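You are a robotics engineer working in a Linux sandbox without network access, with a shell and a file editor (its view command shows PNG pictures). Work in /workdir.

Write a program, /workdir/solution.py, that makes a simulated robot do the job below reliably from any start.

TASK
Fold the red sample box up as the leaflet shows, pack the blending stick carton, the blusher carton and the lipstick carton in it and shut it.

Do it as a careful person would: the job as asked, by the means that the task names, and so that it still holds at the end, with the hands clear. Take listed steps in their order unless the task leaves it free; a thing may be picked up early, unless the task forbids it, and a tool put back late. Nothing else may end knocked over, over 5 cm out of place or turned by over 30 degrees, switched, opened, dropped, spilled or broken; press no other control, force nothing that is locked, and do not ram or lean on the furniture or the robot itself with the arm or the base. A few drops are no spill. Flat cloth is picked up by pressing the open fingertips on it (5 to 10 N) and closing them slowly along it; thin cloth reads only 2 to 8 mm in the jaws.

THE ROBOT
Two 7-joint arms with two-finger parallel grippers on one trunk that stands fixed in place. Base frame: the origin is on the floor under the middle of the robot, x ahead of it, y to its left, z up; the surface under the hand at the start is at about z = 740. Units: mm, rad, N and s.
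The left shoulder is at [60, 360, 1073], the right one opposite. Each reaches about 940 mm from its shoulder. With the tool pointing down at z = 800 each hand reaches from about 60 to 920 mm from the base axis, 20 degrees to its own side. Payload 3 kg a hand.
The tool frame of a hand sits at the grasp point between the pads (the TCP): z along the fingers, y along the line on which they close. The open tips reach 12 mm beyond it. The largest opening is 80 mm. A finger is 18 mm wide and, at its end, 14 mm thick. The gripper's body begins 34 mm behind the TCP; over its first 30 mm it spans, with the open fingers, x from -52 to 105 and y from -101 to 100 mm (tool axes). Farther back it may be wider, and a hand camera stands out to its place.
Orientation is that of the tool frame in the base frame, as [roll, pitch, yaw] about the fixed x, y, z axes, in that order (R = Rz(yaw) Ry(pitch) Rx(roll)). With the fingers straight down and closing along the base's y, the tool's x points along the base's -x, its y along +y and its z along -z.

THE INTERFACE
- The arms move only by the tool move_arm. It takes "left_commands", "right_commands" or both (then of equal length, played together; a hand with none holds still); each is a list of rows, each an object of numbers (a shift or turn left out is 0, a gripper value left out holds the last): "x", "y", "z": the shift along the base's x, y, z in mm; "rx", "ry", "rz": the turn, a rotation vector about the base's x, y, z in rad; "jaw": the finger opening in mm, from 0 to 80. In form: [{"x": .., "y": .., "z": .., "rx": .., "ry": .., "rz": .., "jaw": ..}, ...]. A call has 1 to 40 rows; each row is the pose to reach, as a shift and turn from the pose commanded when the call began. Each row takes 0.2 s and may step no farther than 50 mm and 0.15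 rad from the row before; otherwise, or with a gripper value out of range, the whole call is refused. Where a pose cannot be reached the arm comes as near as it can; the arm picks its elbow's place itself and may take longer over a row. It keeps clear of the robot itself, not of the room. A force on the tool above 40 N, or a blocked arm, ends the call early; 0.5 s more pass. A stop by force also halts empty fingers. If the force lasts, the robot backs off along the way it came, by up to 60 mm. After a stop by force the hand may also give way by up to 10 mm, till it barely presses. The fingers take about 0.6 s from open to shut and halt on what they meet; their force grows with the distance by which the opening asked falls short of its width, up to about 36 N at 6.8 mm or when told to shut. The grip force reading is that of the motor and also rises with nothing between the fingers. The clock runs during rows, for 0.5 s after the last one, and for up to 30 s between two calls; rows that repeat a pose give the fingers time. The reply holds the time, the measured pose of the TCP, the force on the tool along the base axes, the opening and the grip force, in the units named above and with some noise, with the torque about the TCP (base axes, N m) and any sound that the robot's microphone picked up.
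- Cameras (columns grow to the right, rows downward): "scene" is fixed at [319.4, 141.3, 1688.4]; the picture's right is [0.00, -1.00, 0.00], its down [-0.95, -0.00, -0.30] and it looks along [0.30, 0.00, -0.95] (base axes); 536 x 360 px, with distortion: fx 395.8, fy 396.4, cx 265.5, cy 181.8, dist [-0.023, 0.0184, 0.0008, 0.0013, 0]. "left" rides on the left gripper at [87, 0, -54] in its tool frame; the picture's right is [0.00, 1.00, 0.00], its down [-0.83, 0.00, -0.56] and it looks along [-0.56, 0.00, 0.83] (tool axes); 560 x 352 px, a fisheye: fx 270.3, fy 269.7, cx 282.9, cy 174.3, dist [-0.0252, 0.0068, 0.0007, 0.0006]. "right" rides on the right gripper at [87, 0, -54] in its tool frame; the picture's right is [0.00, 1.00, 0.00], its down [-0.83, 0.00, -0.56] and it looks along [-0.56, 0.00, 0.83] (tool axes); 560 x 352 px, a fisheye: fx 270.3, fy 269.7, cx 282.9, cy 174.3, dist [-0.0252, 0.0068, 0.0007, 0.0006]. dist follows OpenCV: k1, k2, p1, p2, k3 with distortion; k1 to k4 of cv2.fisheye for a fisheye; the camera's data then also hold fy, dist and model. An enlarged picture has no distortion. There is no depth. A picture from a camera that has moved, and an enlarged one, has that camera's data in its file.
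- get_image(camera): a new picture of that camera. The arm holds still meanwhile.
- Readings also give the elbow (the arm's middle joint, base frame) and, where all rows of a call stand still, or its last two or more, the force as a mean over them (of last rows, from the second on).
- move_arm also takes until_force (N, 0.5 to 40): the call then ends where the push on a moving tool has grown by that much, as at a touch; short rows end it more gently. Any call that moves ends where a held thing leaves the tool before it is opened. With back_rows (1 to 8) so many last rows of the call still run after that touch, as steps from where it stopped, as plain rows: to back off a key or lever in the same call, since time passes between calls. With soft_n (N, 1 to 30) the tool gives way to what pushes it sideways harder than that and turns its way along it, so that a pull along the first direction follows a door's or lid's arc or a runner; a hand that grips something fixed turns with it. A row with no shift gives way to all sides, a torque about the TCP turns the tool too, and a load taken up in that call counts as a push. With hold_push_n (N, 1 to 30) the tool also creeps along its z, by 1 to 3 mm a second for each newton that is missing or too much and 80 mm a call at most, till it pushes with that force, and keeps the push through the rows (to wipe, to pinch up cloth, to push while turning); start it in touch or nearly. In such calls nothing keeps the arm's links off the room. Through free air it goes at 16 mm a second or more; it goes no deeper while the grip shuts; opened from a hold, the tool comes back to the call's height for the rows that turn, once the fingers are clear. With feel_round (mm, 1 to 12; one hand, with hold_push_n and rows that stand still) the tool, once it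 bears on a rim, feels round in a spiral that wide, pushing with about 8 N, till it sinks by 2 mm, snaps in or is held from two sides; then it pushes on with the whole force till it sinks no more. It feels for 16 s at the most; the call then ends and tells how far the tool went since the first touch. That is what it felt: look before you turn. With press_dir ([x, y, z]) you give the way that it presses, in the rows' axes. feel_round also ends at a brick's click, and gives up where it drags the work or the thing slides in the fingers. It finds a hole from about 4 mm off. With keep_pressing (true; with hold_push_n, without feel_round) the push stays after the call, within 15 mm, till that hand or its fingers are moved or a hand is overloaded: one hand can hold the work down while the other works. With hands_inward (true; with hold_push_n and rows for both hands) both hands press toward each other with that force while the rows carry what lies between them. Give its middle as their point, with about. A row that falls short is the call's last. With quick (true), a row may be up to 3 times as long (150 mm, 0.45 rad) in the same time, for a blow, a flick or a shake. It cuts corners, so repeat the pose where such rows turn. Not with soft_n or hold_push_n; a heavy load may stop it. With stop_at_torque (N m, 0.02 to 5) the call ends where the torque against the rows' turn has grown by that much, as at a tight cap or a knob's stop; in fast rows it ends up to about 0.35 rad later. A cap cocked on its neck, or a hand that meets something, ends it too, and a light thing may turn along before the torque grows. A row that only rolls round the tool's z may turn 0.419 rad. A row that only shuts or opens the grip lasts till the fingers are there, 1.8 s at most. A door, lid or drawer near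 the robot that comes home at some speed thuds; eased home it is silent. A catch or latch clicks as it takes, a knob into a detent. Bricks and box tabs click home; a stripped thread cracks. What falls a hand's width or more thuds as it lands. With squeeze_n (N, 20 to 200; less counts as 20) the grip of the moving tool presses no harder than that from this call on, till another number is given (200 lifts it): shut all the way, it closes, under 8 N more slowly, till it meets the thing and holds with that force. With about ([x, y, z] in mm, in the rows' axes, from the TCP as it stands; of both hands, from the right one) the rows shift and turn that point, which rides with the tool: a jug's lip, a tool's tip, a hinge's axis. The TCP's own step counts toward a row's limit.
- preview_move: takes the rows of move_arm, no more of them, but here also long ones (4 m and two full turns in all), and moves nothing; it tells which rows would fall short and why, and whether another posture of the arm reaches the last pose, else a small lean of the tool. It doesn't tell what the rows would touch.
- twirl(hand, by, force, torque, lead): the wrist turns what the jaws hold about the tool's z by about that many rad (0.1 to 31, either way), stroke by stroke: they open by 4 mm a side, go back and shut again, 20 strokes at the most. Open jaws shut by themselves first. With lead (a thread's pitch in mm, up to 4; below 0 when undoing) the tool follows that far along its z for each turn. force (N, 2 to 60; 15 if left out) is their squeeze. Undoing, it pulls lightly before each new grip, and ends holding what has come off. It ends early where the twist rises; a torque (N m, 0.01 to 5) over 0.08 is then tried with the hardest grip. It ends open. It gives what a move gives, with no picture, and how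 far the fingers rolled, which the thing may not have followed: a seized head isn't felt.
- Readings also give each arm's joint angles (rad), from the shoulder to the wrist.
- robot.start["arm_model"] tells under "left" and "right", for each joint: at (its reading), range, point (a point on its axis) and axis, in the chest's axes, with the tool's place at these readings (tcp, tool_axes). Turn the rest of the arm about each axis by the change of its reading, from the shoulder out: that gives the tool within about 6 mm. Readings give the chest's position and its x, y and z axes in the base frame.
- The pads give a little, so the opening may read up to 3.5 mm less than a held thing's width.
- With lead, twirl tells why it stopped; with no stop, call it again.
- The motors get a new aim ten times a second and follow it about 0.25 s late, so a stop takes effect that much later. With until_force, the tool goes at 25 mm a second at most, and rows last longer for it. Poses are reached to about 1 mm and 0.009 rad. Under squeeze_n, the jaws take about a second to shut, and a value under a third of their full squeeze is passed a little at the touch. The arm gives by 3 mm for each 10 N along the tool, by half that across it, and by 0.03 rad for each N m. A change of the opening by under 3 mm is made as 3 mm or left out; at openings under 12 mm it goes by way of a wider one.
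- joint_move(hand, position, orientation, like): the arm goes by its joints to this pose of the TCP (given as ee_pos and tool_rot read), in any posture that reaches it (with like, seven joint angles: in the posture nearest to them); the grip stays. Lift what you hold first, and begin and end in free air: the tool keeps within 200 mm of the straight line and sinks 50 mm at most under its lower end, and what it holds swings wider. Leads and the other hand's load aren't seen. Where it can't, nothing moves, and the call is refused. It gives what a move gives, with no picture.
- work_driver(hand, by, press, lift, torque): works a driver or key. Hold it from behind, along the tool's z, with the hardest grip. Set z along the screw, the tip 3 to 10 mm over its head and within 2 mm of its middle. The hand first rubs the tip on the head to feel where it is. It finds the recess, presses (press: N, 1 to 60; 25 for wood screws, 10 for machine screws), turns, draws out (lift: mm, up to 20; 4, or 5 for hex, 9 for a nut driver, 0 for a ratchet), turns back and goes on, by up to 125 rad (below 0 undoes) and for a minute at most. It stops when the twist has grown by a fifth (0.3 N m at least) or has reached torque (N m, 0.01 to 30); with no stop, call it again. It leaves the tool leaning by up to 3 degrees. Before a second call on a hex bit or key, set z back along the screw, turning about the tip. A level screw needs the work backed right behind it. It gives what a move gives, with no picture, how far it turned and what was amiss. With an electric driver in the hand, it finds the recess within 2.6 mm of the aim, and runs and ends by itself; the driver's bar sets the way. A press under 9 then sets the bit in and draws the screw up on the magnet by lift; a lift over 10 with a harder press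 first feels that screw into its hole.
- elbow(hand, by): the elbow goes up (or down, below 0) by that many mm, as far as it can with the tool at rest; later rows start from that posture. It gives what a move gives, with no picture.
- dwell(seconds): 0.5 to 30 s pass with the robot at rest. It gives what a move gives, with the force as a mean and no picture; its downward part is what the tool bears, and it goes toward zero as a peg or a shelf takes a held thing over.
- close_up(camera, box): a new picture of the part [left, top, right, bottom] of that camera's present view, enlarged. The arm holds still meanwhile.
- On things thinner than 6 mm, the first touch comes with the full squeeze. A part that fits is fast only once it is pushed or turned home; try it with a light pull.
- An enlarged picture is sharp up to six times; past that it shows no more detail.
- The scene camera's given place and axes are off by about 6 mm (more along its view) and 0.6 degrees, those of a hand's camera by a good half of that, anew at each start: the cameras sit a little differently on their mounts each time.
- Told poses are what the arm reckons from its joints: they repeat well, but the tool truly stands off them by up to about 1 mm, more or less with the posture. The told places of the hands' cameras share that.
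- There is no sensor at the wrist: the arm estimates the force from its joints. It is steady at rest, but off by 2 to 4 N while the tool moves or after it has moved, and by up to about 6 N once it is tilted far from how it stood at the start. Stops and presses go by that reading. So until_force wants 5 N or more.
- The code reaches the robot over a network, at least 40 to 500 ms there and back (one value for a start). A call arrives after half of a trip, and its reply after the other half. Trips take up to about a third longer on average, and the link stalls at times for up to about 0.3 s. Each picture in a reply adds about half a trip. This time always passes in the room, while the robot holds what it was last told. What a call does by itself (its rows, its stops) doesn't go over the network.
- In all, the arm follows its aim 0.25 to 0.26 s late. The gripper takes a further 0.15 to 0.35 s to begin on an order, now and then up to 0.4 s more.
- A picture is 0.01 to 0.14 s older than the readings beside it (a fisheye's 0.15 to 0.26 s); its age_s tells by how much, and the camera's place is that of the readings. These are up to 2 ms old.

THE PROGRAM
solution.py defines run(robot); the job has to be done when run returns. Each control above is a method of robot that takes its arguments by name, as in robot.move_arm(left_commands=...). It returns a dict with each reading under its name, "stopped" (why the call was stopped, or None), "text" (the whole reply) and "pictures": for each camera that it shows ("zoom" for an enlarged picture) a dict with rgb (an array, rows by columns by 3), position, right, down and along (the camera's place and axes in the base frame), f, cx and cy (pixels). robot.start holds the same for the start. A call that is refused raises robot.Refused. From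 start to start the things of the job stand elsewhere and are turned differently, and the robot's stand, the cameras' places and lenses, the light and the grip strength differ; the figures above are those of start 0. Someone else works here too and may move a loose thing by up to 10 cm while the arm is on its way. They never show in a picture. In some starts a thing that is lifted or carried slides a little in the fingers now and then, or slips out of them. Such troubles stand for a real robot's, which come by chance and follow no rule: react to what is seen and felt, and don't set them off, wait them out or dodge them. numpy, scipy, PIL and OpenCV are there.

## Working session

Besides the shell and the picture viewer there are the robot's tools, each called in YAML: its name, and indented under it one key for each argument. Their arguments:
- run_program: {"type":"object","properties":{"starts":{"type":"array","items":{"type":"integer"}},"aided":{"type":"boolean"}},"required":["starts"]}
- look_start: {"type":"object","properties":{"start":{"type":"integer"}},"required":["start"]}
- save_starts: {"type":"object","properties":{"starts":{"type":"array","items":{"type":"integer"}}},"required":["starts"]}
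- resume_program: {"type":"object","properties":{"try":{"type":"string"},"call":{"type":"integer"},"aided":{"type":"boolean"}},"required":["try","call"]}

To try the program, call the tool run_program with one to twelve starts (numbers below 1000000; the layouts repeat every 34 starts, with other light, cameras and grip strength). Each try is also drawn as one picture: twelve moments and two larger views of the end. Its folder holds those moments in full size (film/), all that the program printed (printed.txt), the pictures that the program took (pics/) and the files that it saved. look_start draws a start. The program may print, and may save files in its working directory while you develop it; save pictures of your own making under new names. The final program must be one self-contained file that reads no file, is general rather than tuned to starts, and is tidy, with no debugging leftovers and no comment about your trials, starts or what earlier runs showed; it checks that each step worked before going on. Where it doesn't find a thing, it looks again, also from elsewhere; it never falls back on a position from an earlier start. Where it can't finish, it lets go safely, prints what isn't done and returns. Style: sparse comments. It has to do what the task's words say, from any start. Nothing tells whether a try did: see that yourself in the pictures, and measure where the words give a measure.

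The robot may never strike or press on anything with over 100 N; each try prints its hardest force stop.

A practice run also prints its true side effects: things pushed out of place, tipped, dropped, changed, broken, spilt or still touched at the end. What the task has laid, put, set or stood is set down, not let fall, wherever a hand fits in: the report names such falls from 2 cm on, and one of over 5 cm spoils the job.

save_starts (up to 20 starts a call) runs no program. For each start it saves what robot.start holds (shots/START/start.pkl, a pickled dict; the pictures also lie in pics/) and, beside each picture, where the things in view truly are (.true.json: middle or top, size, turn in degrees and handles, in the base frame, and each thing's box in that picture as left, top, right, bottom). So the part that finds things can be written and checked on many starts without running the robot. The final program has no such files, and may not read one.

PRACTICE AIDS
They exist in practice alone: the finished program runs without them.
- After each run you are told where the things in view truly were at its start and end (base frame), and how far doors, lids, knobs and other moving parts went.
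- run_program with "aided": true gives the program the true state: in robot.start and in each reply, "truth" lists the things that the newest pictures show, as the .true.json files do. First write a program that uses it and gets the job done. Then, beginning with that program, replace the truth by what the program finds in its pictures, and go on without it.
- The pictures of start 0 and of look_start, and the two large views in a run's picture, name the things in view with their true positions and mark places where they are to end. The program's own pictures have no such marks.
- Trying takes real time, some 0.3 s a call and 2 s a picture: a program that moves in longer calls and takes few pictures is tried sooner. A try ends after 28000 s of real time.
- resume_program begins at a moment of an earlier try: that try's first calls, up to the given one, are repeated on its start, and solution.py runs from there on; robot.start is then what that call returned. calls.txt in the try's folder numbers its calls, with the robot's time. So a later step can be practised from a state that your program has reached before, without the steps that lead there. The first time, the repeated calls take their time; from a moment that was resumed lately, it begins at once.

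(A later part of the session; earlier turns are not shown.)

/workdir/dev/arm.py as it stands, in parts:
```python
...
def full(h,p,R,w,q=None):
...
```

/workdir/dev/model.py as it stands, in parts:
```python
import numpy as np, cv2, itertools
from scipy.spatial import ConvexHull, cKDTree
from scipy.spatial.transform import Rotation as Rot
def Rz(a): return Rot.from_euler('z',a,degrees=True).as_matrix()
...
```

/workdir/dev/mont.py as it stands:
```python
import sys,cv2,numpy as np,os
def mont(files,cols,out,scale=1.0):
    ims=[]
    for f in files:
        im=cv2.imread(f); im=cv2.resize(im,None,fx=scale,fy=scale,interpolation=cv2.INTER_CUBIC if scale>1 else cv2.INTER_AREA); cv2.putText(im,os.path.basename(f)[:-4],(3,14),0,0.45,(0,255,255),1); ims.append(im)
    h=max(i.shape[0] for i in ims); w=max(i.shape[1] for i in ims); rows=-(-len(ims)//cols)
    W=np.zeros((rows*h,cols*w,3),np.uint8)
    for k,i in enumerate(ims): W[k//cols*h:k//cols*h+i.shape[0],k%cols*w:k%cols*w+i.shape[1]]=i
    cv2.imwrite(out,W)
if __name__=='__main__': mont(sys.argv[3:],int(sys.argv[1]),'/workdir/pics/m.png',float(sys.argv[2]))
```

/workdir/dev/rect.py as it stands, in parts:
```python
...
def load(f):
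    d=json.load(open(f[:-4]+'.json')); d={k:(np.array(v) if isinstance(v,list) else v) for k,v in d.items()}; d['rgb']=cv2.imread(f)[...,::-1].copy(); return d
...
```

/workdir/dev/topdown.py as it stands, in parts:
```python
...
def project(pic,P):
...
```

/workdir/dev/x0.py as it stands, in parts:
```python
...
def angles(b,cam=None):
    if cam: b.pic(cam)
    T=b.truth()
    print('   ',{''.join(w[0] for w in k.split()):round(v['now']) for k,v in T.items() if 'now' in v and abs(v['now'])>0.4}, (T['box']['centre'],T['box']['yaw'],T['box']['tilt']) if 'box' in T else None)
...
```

View /workdir/pics/m.png

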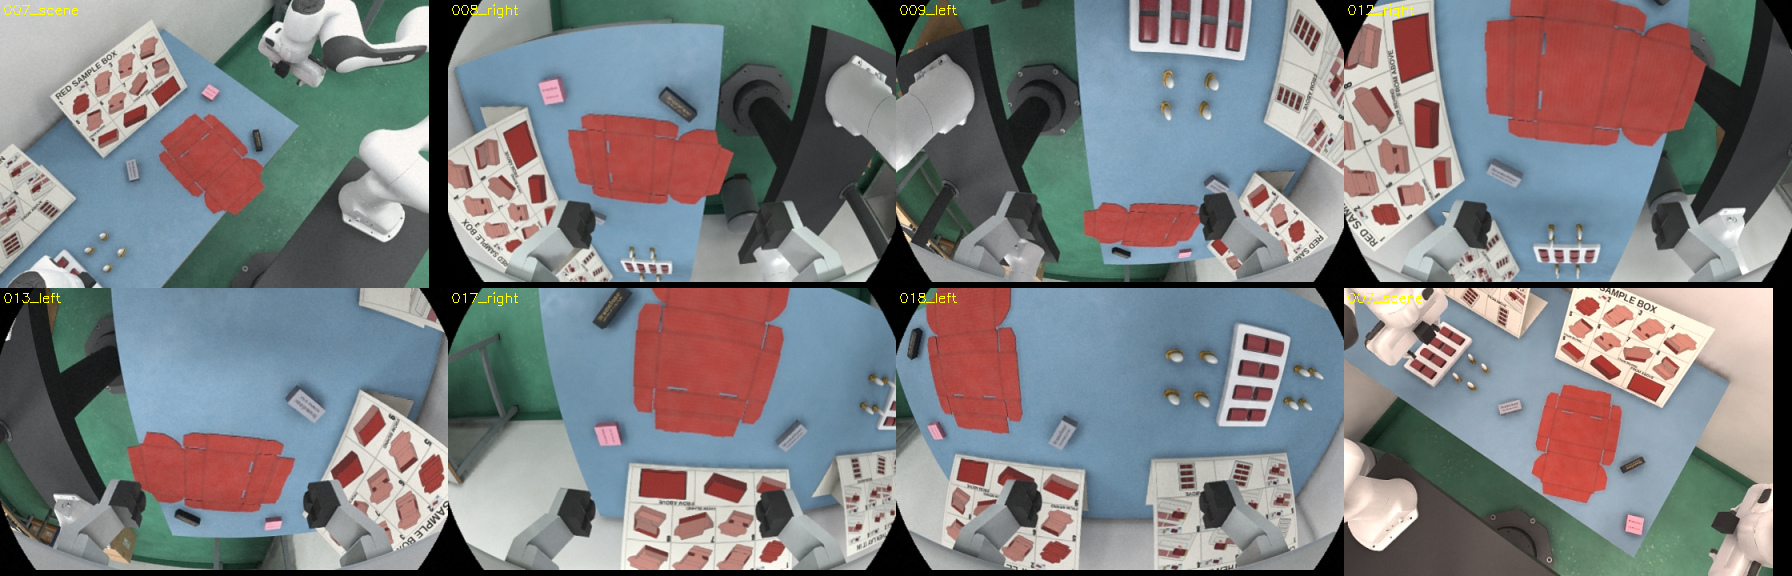

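```bash
cd /workdir; cat > dev/col.py <<'EOF'
import sys,glob; sys.path.insert(0,'/workdir/dev')
from rect import load; from topdown import project; from lay import things
import numpy as np,cv2,json
def truth(s):
    T={}
    for l in open(f'/workdir/runs/050_start{s}/log.jsonl'):
        t=json.loads(l)['truth']
        if t:
            for x in (t['things'] if isinstance(t,dict) else t): T.setdefault(x['name'],x)
    return T
if __name__=='__main__':
  S={}
  for s in range(12):
    T=truth(s)
    for f in sorted(glob.glob(f'runs/050_start{s}/pics/0*.png'))[3:]:
        p=load(f); im=cv2.GaussianBlur(p['rgb'].astype(np.float32),(0,0),1.2); L=np.log(im+8)
        F=np.dstack([L[...,0]-L[...,1],L[...,2]-L[...,1],L[...,1]])
        def at(P):
            uv=project(p,np.array(P,float)); u,v=np.round(uv).astype(int)
            return F[v,u] if 8<u<im.shape[1]-8 and 8<v<(350 if 'scene' in f else 240) else None
        blue=(F[...,1]-F[...,0]>0.25)&(F[...,1]>0.05)&(F[...,2]>3.8); tab=np.median(F[blue],0); k='s' if 'scene' in f else 'h'
        S.setdefault(k+' tab',[]).append(tab); S.setdefault(k+' tabsd',[]).append(F[blue].std(0))
        for n in ('red sample box','blending stick carton','blusher carton','lipstick carton'):
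            t=T[n]; c=at([*t['centre'][:2],t['foot_top_z'][1]])
            if c is not None: S.setdefault(k+' '+n[:6],[]).append(c-tab)
        c=at([330,-150,0])
        if c is not None: S.setdefault(k+' floor',[]).append(c-tab)
  np.set_printoptions(precision=2,suppress=True)
  for k in sorted(S): a=np.array(S[k]); print(f'{k:10s}',len(a),np.percentile(a,3,0),np.median(a,0),np.percentile(a,97,0))
EOF
python3 dev/col.py
```

```text
h blendi   43 [ 0.19 -0.11 -0.15] [ 0.21 -0.08 -0.03] [ 0.22 -0.07  0.24]
h blushe   43 [ 0.46 -0.07 -0.02] [ 0.56 -0.03  0.11] [ 0.59 -0.02  0.33]
h floor    48 [-0.2 -0.3 -0.7] [ 0.02 -0.02 -0.02] [ 1.   -0.    0.17]
h lipsti   43 [ 0.11 -0.32 -0.74] [ 0.28 -0.24 -0.48] [ 0.32 -0.08  0.12]
h red sa   55 [ 1.04 -0.24 -0.79] [ 1.07 -0.22 -0.68] [ 1.1  -0.21 -0.54]
h tab      72 [-0.27  0.06  4.76] [-0.22  0.14  4.94] [-0.16  0.17  5.12]
h tabsd    72 [0.01 0.01 0.07] [0.02 0.01 0.09] [0.02 0.01 0.12]
s blendi   12 [nan nan nan] [nan nan nan] [nan nan nan]
s blushe   12 [nan nan nan] [nan nan nan] [nan nan nan]
s floor    11 [nan nan nan] [nan nan nan] [nan nan nan]
s lipsti   12 [nan nan nan] [nan nan nan] [nan nan nan]
s red sa   12 [nan nan nan] [nan nan nan] [nan nan nan]
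s tab      12 [nan nan nan] [nan nan nan] [nan nan nan]
s tabsd    12 [nan nan nan] [nan nan nan] [nan nan nan]
numpy/_core/fromnumeric.py:3860: RuntimeWarning: Mean of empty slice.
  return _methods._mean(a, axis=axis, dtype=dtype,
numpy/_core/_methods.py:136: RuntimeWarning: invalid value encountered in divide
  ret = um.true_divide(
numpy/_core/_methods.py:222: RuntimeWarning: Degrees of freedom <= 0 for slice
  ret = _var(a, axis=axis, dtype=dtype, out=out, ddof=ddof,
numpy/_core/_methods.py:180: RuntimeWarning: invalid value encountered in divide
  arrmean = um.true_divide(arrmean, div, out=arrmean,
numpy/_core/_methods.py:211: RuntimeWarning: invalid value encountered in divide
  ret = um.true_divide(
```

```bash
cd /workdir; ls runs/04[3-9]*/pics/*.png runs/03[4-8]*/pics/*.png | grep -v /000_ | sed 's/runs.//;s/_start30.pics//' | tr '\n' ' '; python3 dev/mont.py 3 1.1 runs/049_start30/pics/27[2]_right.png runs/049_start30/pics/294_right.png $(ls runs/043_start30/pics/*.png | tail -2) runs/050_start3/pics/012_right.png runs/049_start30/pics/283_right.png
```

```text
034/027_scene.png 034/035_left.png 034/055_left.png 034/104_left.png 034/111_right.png 034/124_right.png 034/133_right.png 034/136_right.png 034/139_right.png 034/143_right.png 034/146_right.png 034/148_scene.png 035/027_scene.png 035/035_left.png 035/055_left.png 035/107_left.png 035/114_right.png 035/125_right.png 035/128_scene.png 036/122_left.png 036/128_right.png 036/131_right.png 036/140_right.png 036/143_right.png 036/145_scene.png 037/123_left.png 037/129_right.png 037/132_right.png 037/141_right.png 037/145_right.png 037/148_right.png 037/153_right.png 037/155_right.png 037/157_right.png 037/160_scene.png 038/123_left.png 038/129_right.png 038/132_right.png 038/141_right.png 038/144_right.png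 038/148_right.png 038/159_right.png 038/161_right.png 038/163_scene.png 043/167_right.png 043/169_right.png 043/171_right.png 043/191_left.png 043/197_right.png 043/213_right.png 043/224_right.png 044/225_right.png 044/226_right.png 044/244_right.png 044/250_right.png 044/258_right.png 045/260_right.png 045/261_right.png 045/267_scene.png 046/261_right.png 046/262_right.png 046/270_right.png 046/274_right.png 046/278_right.png 046/281_right.png 046/283_right.png 046/285_right.png 046/287_right.png 046/291_right.png 046/293_right.png 046/296_right.png 047/226_right.png 047/227_right.png 047/245_right.png 047/250_right.png 047/258_right.png 047/267_right.png 047/270_right.png 047/277_right.png 047/279_right.png 047/285_right.png 047/289_right.png 047/293_right.png 048/271_right.png 048/272_right.png 048/286_right.png 048/289_right.png 048/293_right.png 048/297_right.png 049/272_right.png 049/273_right.png 049/283_right.png 049/292_right.png 049/294_right.png 049/300_right.png 049/303_right.png 
```

View /workdir/pics/m.png

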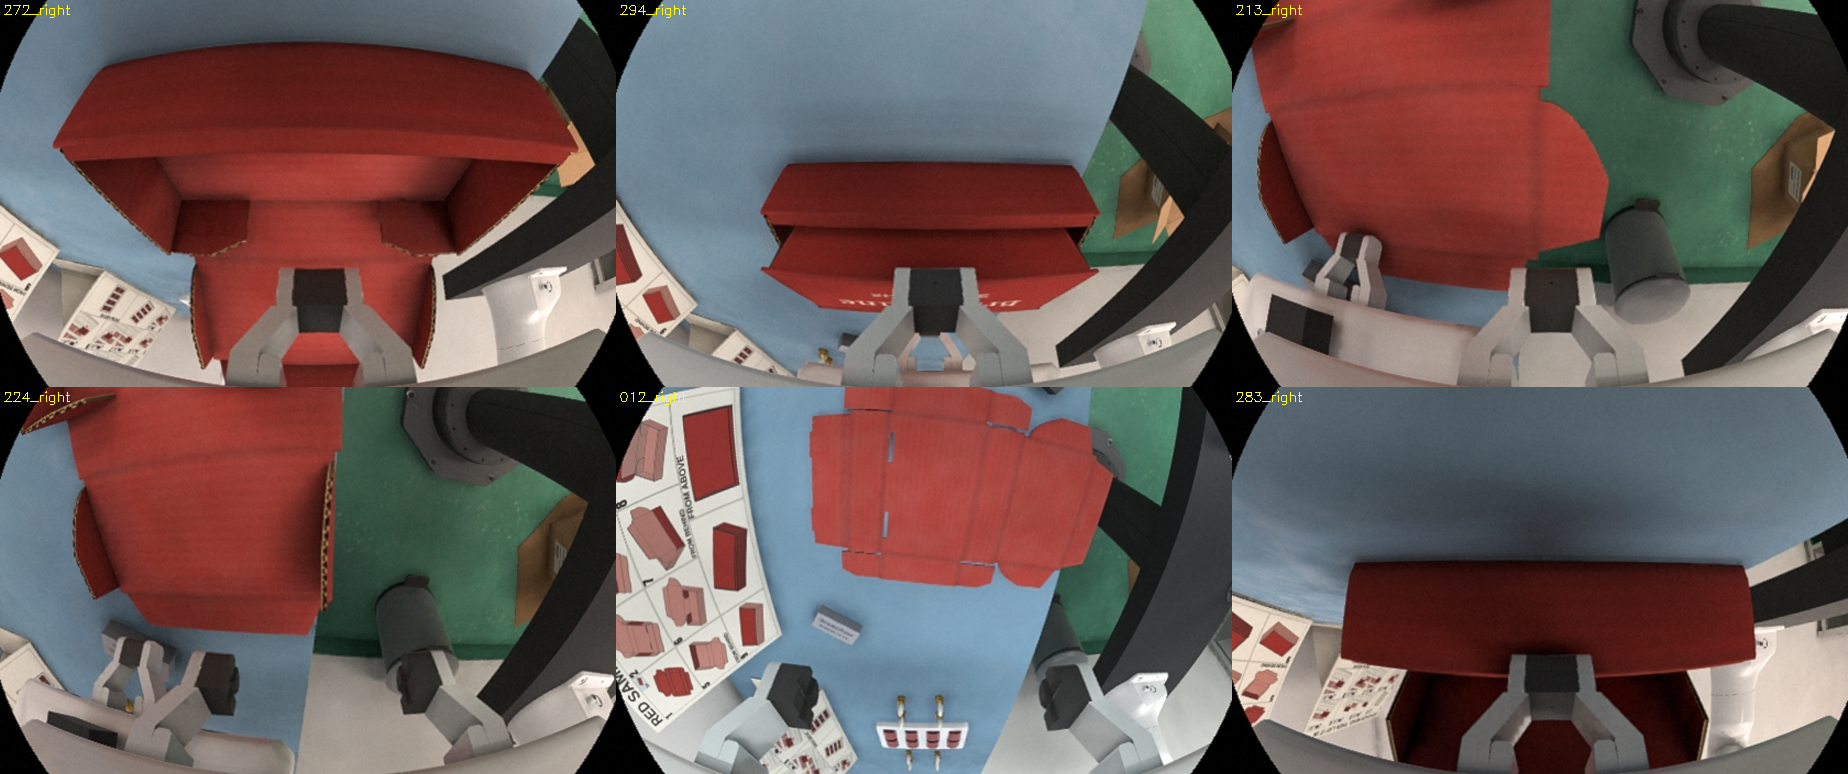

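```bash
cd /workdir
mkdir -p src; cat > src/a_base.py <<'EOF'
"""Folds the red sample box, packs the three cartons in it and shuts it.

Work frame: origin in the middle of the box's base, y toward the lid, z up from the table. It is
mirrored when the lid points to the right, so that hand F always works from the front wall's end
and hand L from the lid's end. Lengths are in mm, angles in degrees.
"""
import re

import cv2
import numpy as np
from scipy import ndimage
from scipy.spatial.transform import Rotation

TABLE = 740.0
CARD = 2.8
DOWN = np.diag([-1.0, 1.0, -1.0])


class GiveUp(Exception):
    """The job cannot be finished."""


class Stopped(Exception):
    """A move ended early."""


def V(*a):
    return np.array(a, float)


def cos(a):
    return np.cos(np.radians(a))


def sin(a):
    return np.sin(np.radians(a))


def wrap(a, span=360):
    return (a + span / 2) % span - span / 2


def Rx(a):
    return V((1, 0, 0), (0, cos(a), -sin(a)), (0, sin(a), cos(a)))


def Ry(a):
    return V((cos(a), 0, sin(a)), (0, 1, 0), (-sin(a), 0, cos(a)))


def Rz(a):
    return V((cos(a), -sin(a), 0), (sin(a), cos(a), 0), (0, 0, 1))


def unit(v):
    return v / np.maximum(np.linalg.norm(v, axis=-1, keepdims=True), 1e-9)


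EOF
cat > src/b_view.py <<'EOF'
# ---------------------------------------------------------------- pictures

class View:
    """A picture with its camera. Colours are log ratios, taken relative to the table's blue."""

    def __init__(self, camera, picture, blue=None, mount=np.zeros(6)):
        self.camera, self.picture, self.mount = camera, picture, mount
        self.rgb = picture['rgb'].astype(np.float32)
        log = np.log(cv2.GaussianBlur(self.rgb, (0, 0), 0.8) + 8)
        colour = np.dstack([log[..., 0] - log[..., 1], log[..., 2] - log[..., 1], log[..., 1]])
        self.valid = np.ones(self.rgb.shape[:2], np.float32)
        if picture.get('model') == 'fisheye':
            v, u = np.indices(self.valid.shape)
            self.valid[np.hypot(u - picture['cx'], v - picture['cy']) > picture['f']] = 0
            self.valid[v - picture['cy'] > 0.27 * picture['f']] = 0
        self.blue = self.table_colour(colour) if blue is None else blue
        self.colour = colour - self.blue
        self.table = self.like((0, 0), (0.07, 0.06))
        self.red = np.clip((self.colour[..., 0] - 0.65) / 0.2, 0, 1)
        self.redness = self.rgb[..., 0] - np.exp(self.blue[0] + 0.55) * self.rgb[..., 1]

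    def table_colour(self, colour):
        x, y = np.mgrid[480:800:6, -450:450:6]
        spots = np.dstack([x, y, np.full(x.shape, TABLE)])
        seen = self.at(colour, spots)[self.at(self.valid, spots) > 0.9]
        seen = seen[seen[:, 1] - seen[:, 0] > np.percentile(seen[:, 1] - seen[:, 0], 92) - 0.12]
        return np.median(seen, axis=0)

    def like(self, hue, spread):
        off = (self.colour[..., :2] - np.float32(hue)) / np.float32(spread)
        return np.exp(-0.5 * (off ** 2).sum(-1) ** 2)

    def place(self, mount=None):
        """The camera's position and axes, set right by the error of its mount."""
        mount = self.mount if mount is None else mount
        axes = V(self.picture['right'], self.picture['down'], self.picture['along']).T
        return self.picture['position'] + axes @ mount[:3], axes @ Rx(mount[3]) @ Ry(mount[4]) @ Rz(mount[5])

    def project(self, points, mount=None):
        position, axes = self.place(mount)
        x, y, z = np.moveaxis((points - position) @ axes, -1, 0)
        pic, k = self.picture, self.picture.get('dist')
        if pic.get('model') == 'fisheye':
            r = np.maximum(np.hypot(x, y), 1e-9)
            t = np.arctan2(r, z)
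            scale = t * (1 + k[0] * t ** 2 + k[1] * t ** 4 + k[2] * t ** 6 + k[3] * t ** 8) / r
            u, v = x * scale, y * scale
        else:
            u, v = x / np.maximum(z, 1), y / np.maximum(z, 1)
            if k is not None:
                r2 = u * u + v * v
                g = 1 + k[0] * r2 + k[1] * r2 ** 2 + k[4] * r2 ** 3
                u, v = (u * g + 2 * k[2] * u * v + k[3] * (r2 + 2 * u * u),
                        v * g + 2 * k[3] * u * v + k[2] * (r2 + 2 * v * v))
        return np.stack([pic['f'] * u + pic['cx'], pic.get('fy', pic['f']) * v + pic['cy']], -1)

    def at(self, image, points):
        return sample(image, self.project(points))


def sample(image, pixels):
    grid = np.clip(np.atleast_2d(pixels), -10, 5000).astype(np.float32)
    grid = grid if grid.ndim == 3 else grid[:, None]
    out = cv2.remap(image.astype(np.float32, copy=False), grid, None, cv2.INTER_LINEAR)
    return out.reshape(pixels.shape[:-1] + image.shape[2:])


EOF
cat > src/c_box.py <<'EOF'
# ---------------------------------------------------------------- the box

def both_sides(name, parent, hinge, axis, outline):
    return {name + end: (parent + end if parent == 'side' else parent, (s * hinge[0], hinge[1]),
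                         (axis[0], s * axis[1]), [(s * x, y) for x, y in outline[::s]])
            for s, end in ((1, '+'), (-1, '-'))}


def across(*half):
    return list(half) + [(-x, y) for x, y in half[::-1]]


# name: parent, a point of the crease, its axis, the outline (anticlockwise) in the flat blank
PANELS = {
    'base': (None, None, None, across((91.5, -56.5), (91.5, 56.5))),
    **both_sides('side', 'base', (91.5, 0), (0, -1), [(91.5, -53.2), (134.7, -53.2), (134.7, 53.2), (91.5, 53.2)]),
    **both_sides('front ear', 'side', (0, -53.2), (-1, 0),
                 [(94.5, -53.2), (94.5, -107.5), (123, -107.5), (133, -88), (133, -53.2)]),
    **both_sides('back ear', 'side', (0, 53.2), (1, 0),
                 [(94.5, 53.2), (133, 53.2), (133, 83), (123, 102.5), (94.5, 102.5)]),
    'front wall': ('base', (0, -56.5), (-1, 0), across((92.7, -99.5), (92.7, -56.5))),
    'wall top': ('front wall', (0, -99.5), (-1, 0), across((88.5, -106.2), (88.5, -99.5))),
    'inner wall': ('wall top', (0, -106.2), (-1, 0), across((86, -146), (88.5, -106.2))),
    'back wall': ('base', (0, 56.5), (1, 0), across((91.5, 56.5), (91.5, 99.7))),
    'lid': ('back wall', (0, 99.7), (1, 0), across((87.5, 99.7), (87.5, 202.9))),
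    'flap': ('lid', (0, 202.9), (1, 0), across((82, 202.9), (71, 237))),
    **both_sides('wing', 'lid', (86.8, 0), (0, -1),
                 [(86.8, 105), (100, 111), (108, 120), (122, 144), (122, 182), (86.8, 195.5)]),
}
NAMES = list(PANELS)


def rim_points(spacing=4.0):
    """Points along the panels' edges: panel, place, outward direction, and whether it is a crease."""
    rows = []
    for i, (name, (_, _, _, outline)) in enumerate(PANELS.items()):
        creases = [(V(*p[1]), V(*p[2])) for n, p in PANELS.items() if p[0] and name in (n, p[0])]
        for a, b in zip(V(*outline), np.roll(outline, -1, axis=0)):
            out = unit(V(b[1] - a[1], a[0] - b[0]))
            crease = any(abs(out @ axis) < 0.01 and abs(out @ (a - at)) < 1 for at, axis in creases)
            n = max(1, int(np.linalg.norm(b - a) / spacing))
            rows += [(i, *(a + (b - a) * (j + 0.5) / n), CARD / 2, *out, 0, crease) for j in range(n)]
    rows = V(*rows)
    return rows[:, 0].astype(int), rows[:, 1:4], rows[:, 4:7], rows[:, 7] > 0


RIM_PANEL, RIM_PLACE, RIM_OUT, RIM_CREASE = rim_points()


def panel_frames(box):
    """Each panel's turn and shift from the flat blank; box holds x, y, yaw and the creases' angles."""
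    frames = {}
    for name, (parent, hinge, axis, _) in PANELS.items():
        if parent is None:
            frames[name] = Rz(box['yaw']), V(box['x'], box['y'], TABLE)
            continue
        R, t = frames[parent]
        fold = Rx(axis[0] * box[name]) if axis[0] else Ry(axis[1] * box[name])
        hinge = V(*hinge, CARD / 2)
        frames[name] = R @ fold, t + R @ (hinge - fold @ hinge)
    return V(*[f[0] for f in frames.values()]), V(*[f[1] for f in frames.values()])


def placed(frames, panel, points):
    return np.einsum('nij,nj->ni', frames[0][panel], points) + frames[1][panel]


def behind_card(frames, eye, points):
    """For each point, where its ray meets the card (1 is the point itself, inf is nowhere)."""
    nearest = np.full(len(points), np.inf)
    for R, t, (_, _, _, outline) in zip(*frames, PANELS.values()):
        start, ray = (eye - t) @ R, (points - eye) @ R
        share = (CARD / 2 - start[2]) / np.where(abs(ray[:, 2]) < 1e-9, 1e-9, ray[:, 2])
        hit = start[:2] + ray[:, :2] * share[:, None]
        corners = V(*outline)
        out = (np.roll(corners, -1, axis=0) - corners)[:, ::-1] * (1, -1)
        inside = (hit @ out.T <= (corners * out).sum(1)).all(1) & (share > 0)
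        nearest = np.where(inside, np.minimum(nearest, share), nearest)
    return nearest


def visible_rim(view, box):
    """The edges that this view can show: those against the background and cut ones that face it."""
    frames = panel_frames(box)
    eye = view.place()[0]
    R = frames[0][RIM_PANEL]
    sight = unit(np.einsum('nji,nj->ni', R, eye - placed(frames, RIM_PANEL, RIM_PLACE)))
    along = np.cross((0, 0, 1), RIM_OUT)
    aside = unit(np.cross(along, sight)) * np.sign(sight[:, 2:] + 1e-9)
    facing = (sight * RIM_OUT).sum(1) > 0.25
    local = RIM_PLACE + CARD / 2 * np.where(RIM_CREASE[:, None], aside, np.sign(sight[:, 2:]) * V(0, 0, 1))
    point = placed(frames, RIM_PANEL, local)
    bare = np.isinf(behind_card(frames, eye, placed(frames, RIM_PANEL, local + 4.5 * aside)))
    local[bare & facing & ~RIM_CREASE, 2] = CARD / 2
    free = behind_card(frames, eye, point) > 1 - 4 / np.linalg.norm(point - eye, axis=1)
    pixel = view.project(placed(frames, RIM_PANEL, local))
    tangent = unit(view.project(placed(frames, RIM_PANEL, local + along)) - pixel)
    normal = tangent[:, ::-1] * (1, -1)
    normal *= np.sign(((view.project(placed(frames, RIM_PANEL, local + aside)) - pixel) * normal).sum(1))[:, None]
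    keep = free & (bare | facing & ~RIM_CREASE) & (sample(view.valid, pixel) > 0.99)
    return RIM_PANEL[keep], local[keep], pixel[keep], normal[keep], bare[keep]


def match_rim(view, box, reach):
    """Looks along each edge's normal, up to reach pixels, for the step from red to not red."""
    panel, local, pixel, normal, bare = visible_rim(view, box)
    steps = np.arange(-reach - 1.5, reach + 1.6, 0.5)
    if not len(panel):
        return panel, local, pixel, normal
    line = pixel[:, None] + normal[:, None] * steps[:, None]
    redness, red = sample(view.redness, line), sample(view.red, line)
    drop = redness[:, 1:-5] - redness[:, 5:-1]
    step = (drop[:, 1:-1] >= drop[:, :-2]) & (drop[:, 1:-1] > drop[:, 2:]) & (drop[:, 1:-1] > 9)
    inner, outer = red[:, :-8], red[:, 8:]
    step &= (inner > 0.7) & np.where(bare[:, None], outer < 0.4, np.minimum(outer, red[:, 6:-2]) < 0.9)
    best = np.argmax(step * drop[:, 1:-1] / (1 + (steps[4:-4] / reach) ** 2), axis=1)
    rows = np.arange(len(best))
    a, b, c = (drop[rows, best + i] for i in range(3))
    offset = steps[4:-4][best] + 0.25 * (a - c) / np.minimum(a - 2 * b + c, -1e-6)
    found = step[rows, best]
    return panel[found], local[found], (pixel + normal * offset[:, None])[found], normal[found]


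def fit_box(views, box, spread, reaches=(10, 6, 4, 3, 2.5), calibrate=False):
    """Fits the values named in spread, and if asked the cameras' mounts, to the edges in the views."""
    keys = list(spread)
    cameras = sorted({v.camera for v in views}) if calibrate else []
    prior = V(*[box[k] for k in keys], *np.zeros(6 * len(cameras)))
    sigma = V(*spread.values(), *[3, 3, 3, 0.4, 0.4, 0.4] * len(cameras))
    values = prior.copy()

    def state(values):
        mounts = dict(zip(cameras, values[len(keys):].reshape(-1, 6)))
        return {**box, **dict(zip(keys, values))}, mounts

    for reach in reaches:
        matches = [match_rim(v, state(values)[0], reach) for v in views]

        def misses(values):
            now, mounts = state(values)
            frames = panel_frames(now)
            return np.concatenate([((v.project(placed(frames, p, at), mounts.get(v.camera)) - seen) * n).sum(1)
                                   for v, (p, at, seen, n) in zip(views, matches)])

        miss = misses(values)
        J = V(*[(misses(values + 0.01 * e) - miss) / 0.01 for e in np.eye(len(values))]).T
        change = np.zeros(len(values))
        for scale in (reach, reach / 2, reach / 3, reach / 4):
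            weight = 0.25 / (1 + ((miss + J @ change) / scale) ** 2) ** 2
            change = np.linalg.solve(J.T @ (J * weight[:, None]) + np.diag(sigma ** -2),
                                     (prior - values) / sigma ** 2 - J.T @ (weight * miss))
        values += change
        for v in views:
            v.mount = state(values)[1].get(v.camera, v.mount)
    return state(values)[0]


EOF
cat > dev/vt.py <<'EOF'
import sys,glob,json; sys.path.insert(0,'/workdir/dev')
for f in sorted(glob.glob('/workdir/src/*.py')): exec(open(f).read())
from rect import load
from col import truth
np.set_printoptions(precision=2,suppress=True,linewidth=170)
def views(d,nums=None,blue=None):
    o=[]
    for f in sorted(glob.glob(d+'/pics/*.png')):
        n=int(f.split('/')[-1][:3])
        if nums is None and n>0 or nums and n in nums:
            c=f.split('_')[-1][:-4]; o.append(View(c,load(f),None if blue is None else blue[c]))
    return o
def flat(x,y,yaw): return {**{n:0. for n in NAMES[1:]},'x':x,'y':y,'yaw':yaw}
def overlay(v,box,S=2):
    im=cv2.resize(v.picture['rgb'][...,::-1],None,fx=S,fy=S,interpolation=cv2.INTER_CUBIC)
    p,l,px,n,bare=visible_rim(v,box)
    for q,b in zip(px,bare): cv2.circle(im,tuple(np.round((q+.5)*S-.5).astype(int).tolist()),1,(0,255,255) if b else (255,255,0),-1)
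    return im
EOF
cat > dev/t2.py <<'EOF'
exec(open('/workdir/dev/vt.py').read())
import time
for s in range(12):
    t=truth(s)['red sample box']; vs=views(f'runs/050_start{s}'); t0=time.time()
    box=fit_box(vs,flat(t['centre'][0]+4,t['centre'][1]-4,t['yaw']+2),{'x':30,'y':30,'yaw':10},calibrate=True,reaches=(10,6,4,3,2.5,2.5))
    print(s,V(box['x']-t['centre'][0],box['y']-t['centre'][1],box['yaw']-t['yaw']),*[v.mount for v in vs[:3]],f'{time.time()-t0:.1f}')
EOF
python3 dev/t2.py
```

```text
0 [-0.88 -0.28 -0.56] [ 1.38 -0.78 -1.08  0.22  0.3  -0.02] [-0.47 -0.91 -1.06  0.03 -0.01  0.11] [ 1.11  0.72 -0.8  -0.1  -0.1   0.3 ] 0.4
1 [-0.48 -0.51  0.58] [ 0.2  -0.13  1.31  0.04 -0.14  0.11] [-0.55  2.71 -3.33 -0.42  0.45 -0.24] [ 2.04  2.22  4.63 -0.18 -0.07 -0.17] 0.3
2 [-0.16 -0.43 -0.29] [-0.01  1.67  0.29 -0.66 -0.    0.01] [-2.69  5.53 -3.18 -0.42 -0.19  0.4 ] [ 0.16  2.31  3.13 -0.08 -0.44  0.32] 0.3
3 [-0.39  0.39  0.23] [-1.32  0.87  0.01 -0.44 -0.43 -0.28] [-1.13  0.4   8.98 -0.11 -0.31 -0.09] [ 1.72  3.68  5.36 -0.07 -0.08  0.09] 0.3
4 [-0.39  0.75 -0.13] [-0.81 -0.65  4.14  0.01 -0.37  0.02] [-4.09  0.04 -6.66  0.23 -0.26  0.26] [ 1.05 -2.08  1.89 -0.13  0.18  0.06] 0.4
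5 [-0.84 -1.23 -0.1 ] [ 0.56  0.02  4.99 -0.14  0.17  0.2 ] [ 0.47 -1.02  4.92 -0.05 -0.04 -0.39] [ 2.55  3.1   3.08 -0.22  0.64  0.15] 0.4
6 [-0.63 -0.56 -0.47] [ 1.24 -0.62  2.98  0.14  0.5   0.04] [ 0.33 -1.84  2.53  0.04  0.1  -0.05] [ 1.86 -1.38 -7.61  0.03 -0.32  0.04] 0.4
7 [-1.06 -0.77  0.33] [-0.52 -0.39  2.84  0.01 -0.09  0.39] [ 2.61  2.16  1.37 -0.03  0.23 -0.08] [ 1.17  2.16  2.64 -0.06 -0.17 -0.09] 0.4
8 [ 0.45 -0.16  0.13] [-0.16  0.83 -3.87 -0.03  0.23 -0.11] [ 1.78 -0.08  3.39  0.23 -0.33 -0.3 ] [ 0.79 -2.02  2.93 -0.17  0.39  0.02] 0.3
9 [-0.7   0.26  0.19] [ 0.43 -1.68 -2.19  0.42  0.17 -0.03] [-0.22  0.62  0.86 -0.41  0.11  0.13] [ 1.49  6.44  7.02 -0.18 -0.13 -0.06] 0.4
10 [ 0.47 -0.74 -0.55] [ 0.65  0.32  0.55 -0.09  0.31 -0.1 ] [ 1.81  3.26 -2.99 -0.29  0.3  -0.16] [-3.04  0.53 -5.22  0.09 -0.12  0.2 ] 0.3
11 [ 0.2  -0.15 -0.22] [-0.11 -0.72 -0.22  0.07 -0.01 -0.13] [-1.87  1.24  1.43 -0.21 -0.01 -0.07] [ 2.45 -0.08 -2.98  0.14 -0.04 -0.26] 0.4
```

```bash
cd /workdir; cat > dev/t3.py <<'EOF'
exec(open('/workdir/dev/vt.py').read())
from collections import defaultdict
D=defaultdict(list)
for s in range(12):
    t=truth(s)['red sample box']; vs=views(f'runs/050_start{s}')
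    box=fit_box(vs,flat(t['centre'][0],t['centre'][1],t['yaw']),{'x':30,'y':30,'yaw':10},calibrate=True,reaches=(10,6,4,3,2.5,2.5))
    fr=panel_frames(box)
    for v in vs[1:]:
        p,l,seen,n=match_rim(v,box,4)
        for pi,li,si,ni in zip(p,l,seen,n):
            j=np.argmin(np.linalg.norm(RIM_PLACE[:,:2]-li[:2],axis=1)+100*(RIM_PANEL!=pi))
            P=placed(fr,np.array([pi,pi]),np.array([li,li+RIM_OUT[j]])); a,b=v.project(P); k=(b-a)@ni
            if k>0.55: D[j].append((si-a)@ni/k)
last=None; 
for j in sorted(D):
    key=(NAMES[RIM_PANEL[j]],tuple(RIM_OUT[j,:2].round(1).tolist()))
    if len(D[j])<6: continue
    if key!=last: print(f'\n{key[0]} {key[1]} @{RIM_PLACE[j,0]:.0f},{RIM_PLACE[j,1]:.0f}:',end=''); last=key; c=0
    if c%2==0: print(f' {np.median(D[j]):.1f}',end='')
    c+=1
EOF
python3 dev/t3.py | grep -v -- '- ('
```

```text
side+ (0.0, -1.0) @94,-53: -0.8
side+ (1.0, 0.0) @135,-51: -0.3 -0.1 -0.1 -0.2 -0.0 -0.1 -0.1 -0.1 -0.2 -0.1 -0.1 -0.2 -0.2
side+ (0.0, 1.0) @94,53: -0.1
front ear+ (-1.0, 0.0) @94,-101: -1.1
front ear+ (0.0, -1.0) @101,-108: 1.0 1.2 1.0
front ear+ (0.9, -0.5) @124,-106: 0.2 0.1 -0.2
front ear+ (1.0, 0.0) @133,-86: -0.4 -0.3 -0.4 -0.3
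back ear+ (1.0, 0.0) @133,55: -0.0 -0.3 -0.4 -0.3
back ear+ (0.9, 0.5) @132,85: -0.1 0.0 0.0
back ear+ (0.0, 1.0) @121,102: 1.1 1.0 1.2
back ear+ (-1.0, 0.0) @94,100: -1.1
front wall (1.0, 0.0) @93,-97: -1.0 -0.9 -1.2
front wall (-1.0, 0.0) @-93,-59: -1.4 -1.2 -0.9 -0.8
front wall (0.0, -1.0) @-91,-100: -0.7
wall top (1.0, 0.0) @88,-103: 0.3
wall top (-1.0, 0.0) @-88,-103: 0.1
inner wall (1.0, -0.1) @86,-144: 0.1 0.2 0.2 0.4 0.2
inner wall (-1.0, -0.1) @-88,-108: 0.1 0.2 0.2 0.0 -0.1
inner wall (0.0, -1.0) @-80,-146: 0.6 0.7 3.3 3.4 3.5 3.3 1.1 0.6 0.6 0.5 0.5 0.6 0.6 0.6 1.1 3.4 3.5 3.7 3.5 0.8 0.6
back wall (1.0, 0.0) @92,59: -0.3 -0.2 -0.3 -0.4 -0.4
back wall (0.0, 1.0) @89,100: -1.1
back wall (-1.0, 0.0) @-92,98: -0.7 -0.8 -0.6 -0.3 -0.7
lid (1.0, 0.0) @88,102: -0.6 -0.4
lid (0.0, 1.0) @81,203: 0.4
lid (-1.0, 0.0) @-88,197: -0.4 -0.8
flap (1.0, 0.3) @81,205: 0.4 0.2 0.1 -0.1
flap (0.0, 1.0) @65,237: 0.6 0.4 0.4 0.2 0.5 0.5 0.4 0.3 0.6 0.3 0.7 0.4 0.1 0.2 0.3 0.3 0.1
flap (-1.0, 0.3) @-72,235: -0.5 0.1 0.4 0.2
wing+ (0.4, -0.9) @89,106: -0.1 -0.1
wing+ (0.7, -0.7) @101,112: -0.2 0.0
wing+ (0.9, -0.5) @109,122: 0.3 0.6 0.2
wing+ (1.0, 0.0) @122,146: -0.1 0.1 0.0 -0.0 0.0
wing+ (0.4, 0.9) @120,183: 0.3 0.6 0.6 0.6 0.7
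```

```bash
cd /workdir; python3 - <<'EOF'
import re
s=open('src/c_box.py').read()
s=s.replace("[(94.5, -53.2), (94.5, -107.5), (123, -107.5), (133, -88), (133, -53.2)]","[(95.3, -53.2), (95.3, -108.6), (122.6, -108.6), (132.8, -88), (132.8, -53.2)]")
s=s.replace("[(94.5, 53.2), (133, 53.2), (133, 83), (123, 102.5), (94.5, 102.5)]","[(95.3, 53.2), (132.8, 53.2), (132.8, 83), (122.4, 103.6), (95.3, 103.6)]")
s=s.replace("across((92.7, -99.5), (92.7, -56.5))","across((91.5, -99.5), (91.5, -56.5))")
s=s.replace("across((86, -146), (88.5, -106.2))","\n                   across((32, -146.7), (35, -149.6), (66, -149.6), (69, -146.7), (86, -146.7), (88.7, -106.2))").replace("(-1, 0), \n","(-1, 0),\n")
s=s.replace("across((87.5, 99.7), (87.5, 202.9))","across((86.8, 99.7), (86.8, 202.9))").replace("(71, 237)","(71, 237.5)").replace("(122, 182), (86.8, 195.5)","(122, 182.5), (86.8, 196.2)")
s=s.replace("NAMES = list(PANELS)\n","NAMES = list(PANELS)\nHULLS = [V(*p[3])[ConvexHull(p[3]).vertices] for p in PANELS.values()]\n")
s=s.replace("for R, t, (_, _, _, outline) in zip(*frames, PANELS.values()):","for R, t, corners in zip(*frames, HULLS):").replace("        corners = V(*outline)\n","")
s+='''def cover(view, box):
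    """How many more red than other pixels the box would cover in this view."""
    pixels = np.clip(view.project(placed(panel_frames(box), RIM_PANEL, RIM_PLACE)), -2000, 2000)
    mask = np.zeros(view.valid.shape, np.uint8)
    for i in range(len(NAMES)):
        cv2.fillPoly(mask, [np.int32(pixels[RIM_PANEL == i] * 8)], 1, shift=3)
    return float(view.vote[mask > 0].sum())


def edge_support(view, box):
    """For each edge point in view, from 0 to 1, whether the picture has an edge there."""
    _, _, pixel, normal, bare = visible_rim(view, box)
    if not len(pixel):
        return np.zeros(0), bare
    inner, outer = pixel - 1.5 * normal, pixel + 1.5 * normal
    drop = sample(view.redness, inner) - sample(view.redness, outer)
    return np.clip(drop / 15, 0, 1) * (sample(view.colour[..., 0], inner) - sample(view.colour[..., 0], outer) > 0.1), bare


def climb(score, state, steps, rounds=4):
    """Pattern search for the best score, with steps that halve each round."""
    best = score(state)
    for i in range(rounds):
        for _ in range(12):
            tries = [{**state, k: state[k] + s * d / 2 ** i} for k, d in steps.items() for s in (1, -1)]
            scores = [score(t) for t in tries]
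            if max(scores) <= best:
                break
            best, state = max(scores), tries[int(np.argmax(scores))]
    return state, best


def find_box(views, box, scan=None, calibrate=False):
    """Follows the box from its last known state; scan gives the angles to try for creases just worked on."""
    def covered(state):
        return sum(cover(v, state) for v in views)

    def agreement(state):
        return covered(state) + 8 * sum((edge_support(v, state)[0] - 0.35).sum() for v in views)

    place = {'x': 20, 'y': 20, 'yaw': 8}
    for _ in range(2):
        for name, angles in (scan or {}).items():
            box = max(({**box, name: a} for a in angles), key=agreement)
        box = climb(covered, box, {'x': 12, 'y': 12, 'yaw': 4})[0]
        box = fit_box(views, box, place, (8, 4))
    creases = {n: 6 if n in (scan or {}) else 2 for n in NAMES[1:] if box[n] or n in (scan or {})}
    box = fit_box(views, box, {**place, **creases}, calibrate=calibrate)
    support = np.concatenate([s[bare] for s, bare in (edge_support(v, box) for v in views)])
    return box, support.mean() if len(support) > 40 else 0.0


'''
open('src/c_box.py','w').write(s)
s=open('src/a_base.py').read().replace("from scipy.spatial.transform","from scipy.spatial import ConvexHull\nfrom scipy.spatial.transform"); open('src/a_base.py','w').write(s)
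s=open('src/b_view.py').read().replace("        self.redness =","        self.vote = (2 * self.red - 1) * self.valid\n        self.redness ="); open('src/b_view.py','w').write(s)
EOF
cat > dev/t4.py <<'EOF'
exec(open('/workdir/dev/vt.py').read())
S={};tiles=[]
for s in range(12):
    T=truth(s); vs=views(f'runs/050_start{s}'); t=T['red sample box']
    box,q=find_box(vs,flat(t['centre'][0]+40,t['centre'][1]-30,t['yaw']+15),calibrate=True); print(s,V(box['x']-t['centre'][0],box['y']-t['centre'][1],box['yaw']-t['yaw']),round(q,2),end=';')
    for n in ('blending stick carton','blusher carton','lipstick carton'):
        t=T[n]; P=V(*t['centre'])+(V(*[(a,b,c) for a in(-.5,.5) for b in(-.5,.5) for c in(-.5,.5)])*t['size'])@Rz(t['yaw']).T
        best=(0,)
        for v in vs:
            px=v.project(P); m=np.zeros(v.valid.shape,np.uint8); cv2.fillConvexPoly(m,cv2.convexHull(np.int32(px.round())),1)
            if (sample(v.valid,px)<1).any(): continue
            S.setdefault(n,[]).append(v.colour[cv2.erode(m,np.ones((3,3)))>0])
            if m.sum()>best[0]: best=(m.sum(),v,px)
        if s<8:
            _,v,px=best; im=cv2.getRectSubPix(v.picture['rgb'],(80,80),tuple(px.mean(0))); tiles.append(cv2.resize(im,None,fx=2,fy=2,interpolation=cv2.INTER_CUBIC))
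print()
for n in S: print(n,*np.percentile(np.vstack(S[n]),[3,15,50,85,97],0))
cv2.imwrite('pics/m.png',np.vstack([np.hstack(tiles[i::3]) for i in range(3)])[...,::-1])
EOF
python3 dev/t4.py
```

```text
0 [-1.1  -0.56 -0.6 ] 1.0;1 [-0.23 -0.54  0.57] 0.99;2 [-0.11 -0.42 -0.28] 0.99;3 [-0.41  0.56  0.22] 0.99;4 [-0.26  1.19 -0.07] 0.99;5 [-0.55 -0.2  -0.12] 0.99;6 [-0.47 -0.39 -0.44] 0.99;7 [-0.94 -0.58  0.33] 0.99;8 [ 0.4  -0.02  0.16] 1.0;9 [-0.56  0.59  0.22] 0.99;10 [ 0.63 -0.17 -0.49] 0.99;11 [ 0.06 -0.15 -0.25] 1.0;
blending stick carton [ 0.11 -0.1  -0.67] [ 0.17 -0.09 -0.25] [ 0.2  -0.08  0.01] [ 0.21 -0.06  0.1 ] [ 0.22 -0.02  0.19]
blusher carton [ 0.37 -0.08 -0.61] [ 0.45 -0.05 -0.08] [ 0.53 -0.03  0.11] [ 0.58 -0.01  0.21] [0.61 0.02 0.38]
lipstick carton [ 0.02 -0.32 -1.44] [ 0.09 -0.26 -1.08] [ 0.22 -0.12 -0.69] [ 0.29 -0.02 -0.38] [0.32 0.02 0.19]
```

View /workdir/pics/m.png

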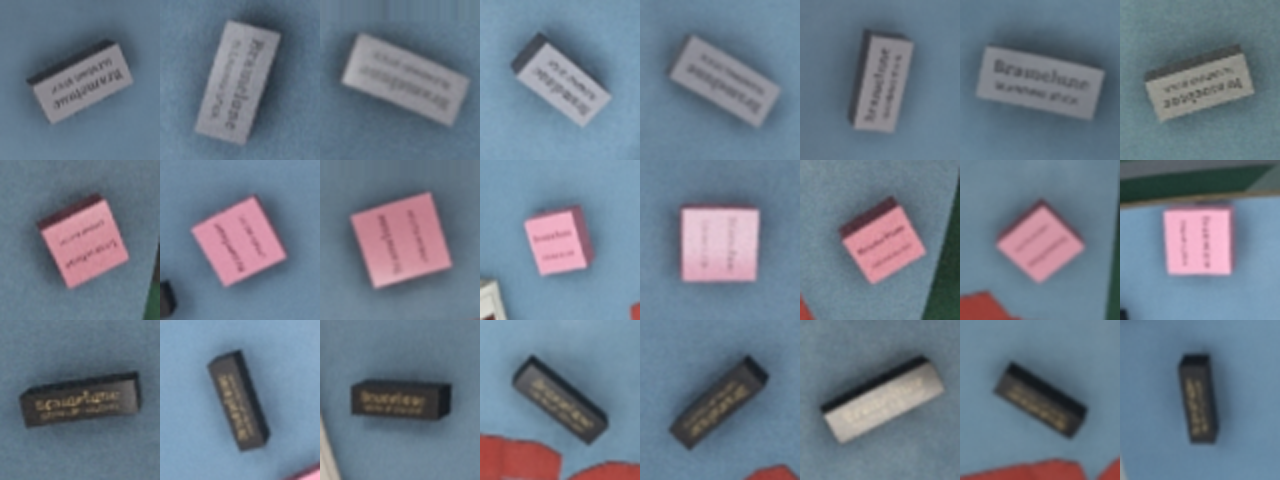

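```bash
cd /workdir; cat > dev/t5.py <<'EOF'
exec(open('/workdir/dev/vt.py').read())
for d in ('runs/050_start7','runs/050_start0','runs/047_start30'):
    for v in sorted(views(d),key=lambda v:v.camera)[:8]: print(d[5:],v.camera,v.blue,np.median(v.colour[v.red>0.9],0))
EOF
python3 dev/t5.py
```

```text
050_start7 left [-0.22  0.05  5.05] [ 1.01 -0.21 -0.71]
050_start7 left [-0.21  0.05  5.07] [ 1.01 -0.21 -0.62]
050_start7 left [-0.22  0.05  4.95] [ 1.03 -0.22 -0.63]
050_start7 right [-0.24  0.15  5.09] [ 1.02 -0.21 -0.7 ]
050_start7 right [-0.25  0.16  4.96] [ 1.04 -0.21 -0.66]
050_start7 right [-0.26  0.16  4.92] [ 1.04 -0.22 -0.6 ]
050_start7 scene [-0.23  0.13  5.  ] [ 1.02 -0.21 -0.71]
050_start0 left [-0.2   0.14  4.91] [ 1.04 -0.22 -0.67]
050_start0 left [-0.19  0.14  4.84] [ 1.04 -0.23 -0.74]
050_start0 left [-0.2   0.14  4.9 ] [ 1.04 -0.23 -0.71]
050_start0 right [-0.2   0.12  4.82] [ 1.04 -0.22 -0.65]
050_start0 right [-0.19  0.12  4.85] [ 1.04 -0.22 -0.72]
050_start0 right [-0.2   0.12  4.83] [ 1.05 -0.23 -0.67]
050_start0 scene [-0.21  0.12  4.85] [ 1.04 -0.22 -0.67]
047_start30 right [-0.17  0.1   5.04] [ 1.04 -0.23 -0.78]
047_start30 right [-0.17  0.1   4.93] [ 1.05 -0.23 -0.79]
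047_start30 right [-0.14  0.09  5.14] [ 1.05 -0.22 -1.29]
047_start30 right [-0.13  0.09  5.27] [ 0.99 -0.22 -1.3 ]
047_start30 right [-0.16  0.1   5.04] [ 1.05 -0.23 -1.01]
047_start30 right [-0.11  0.08  4.45] [ 1.14 -0.23 -1.04]
047_start30 right [-0.15  0.09  5.06] [ 1.13 -0.23 -1.37]
047_start30 right [-0.16  0.1   4.96] [ 1.16 -0.23 -1.37]
```

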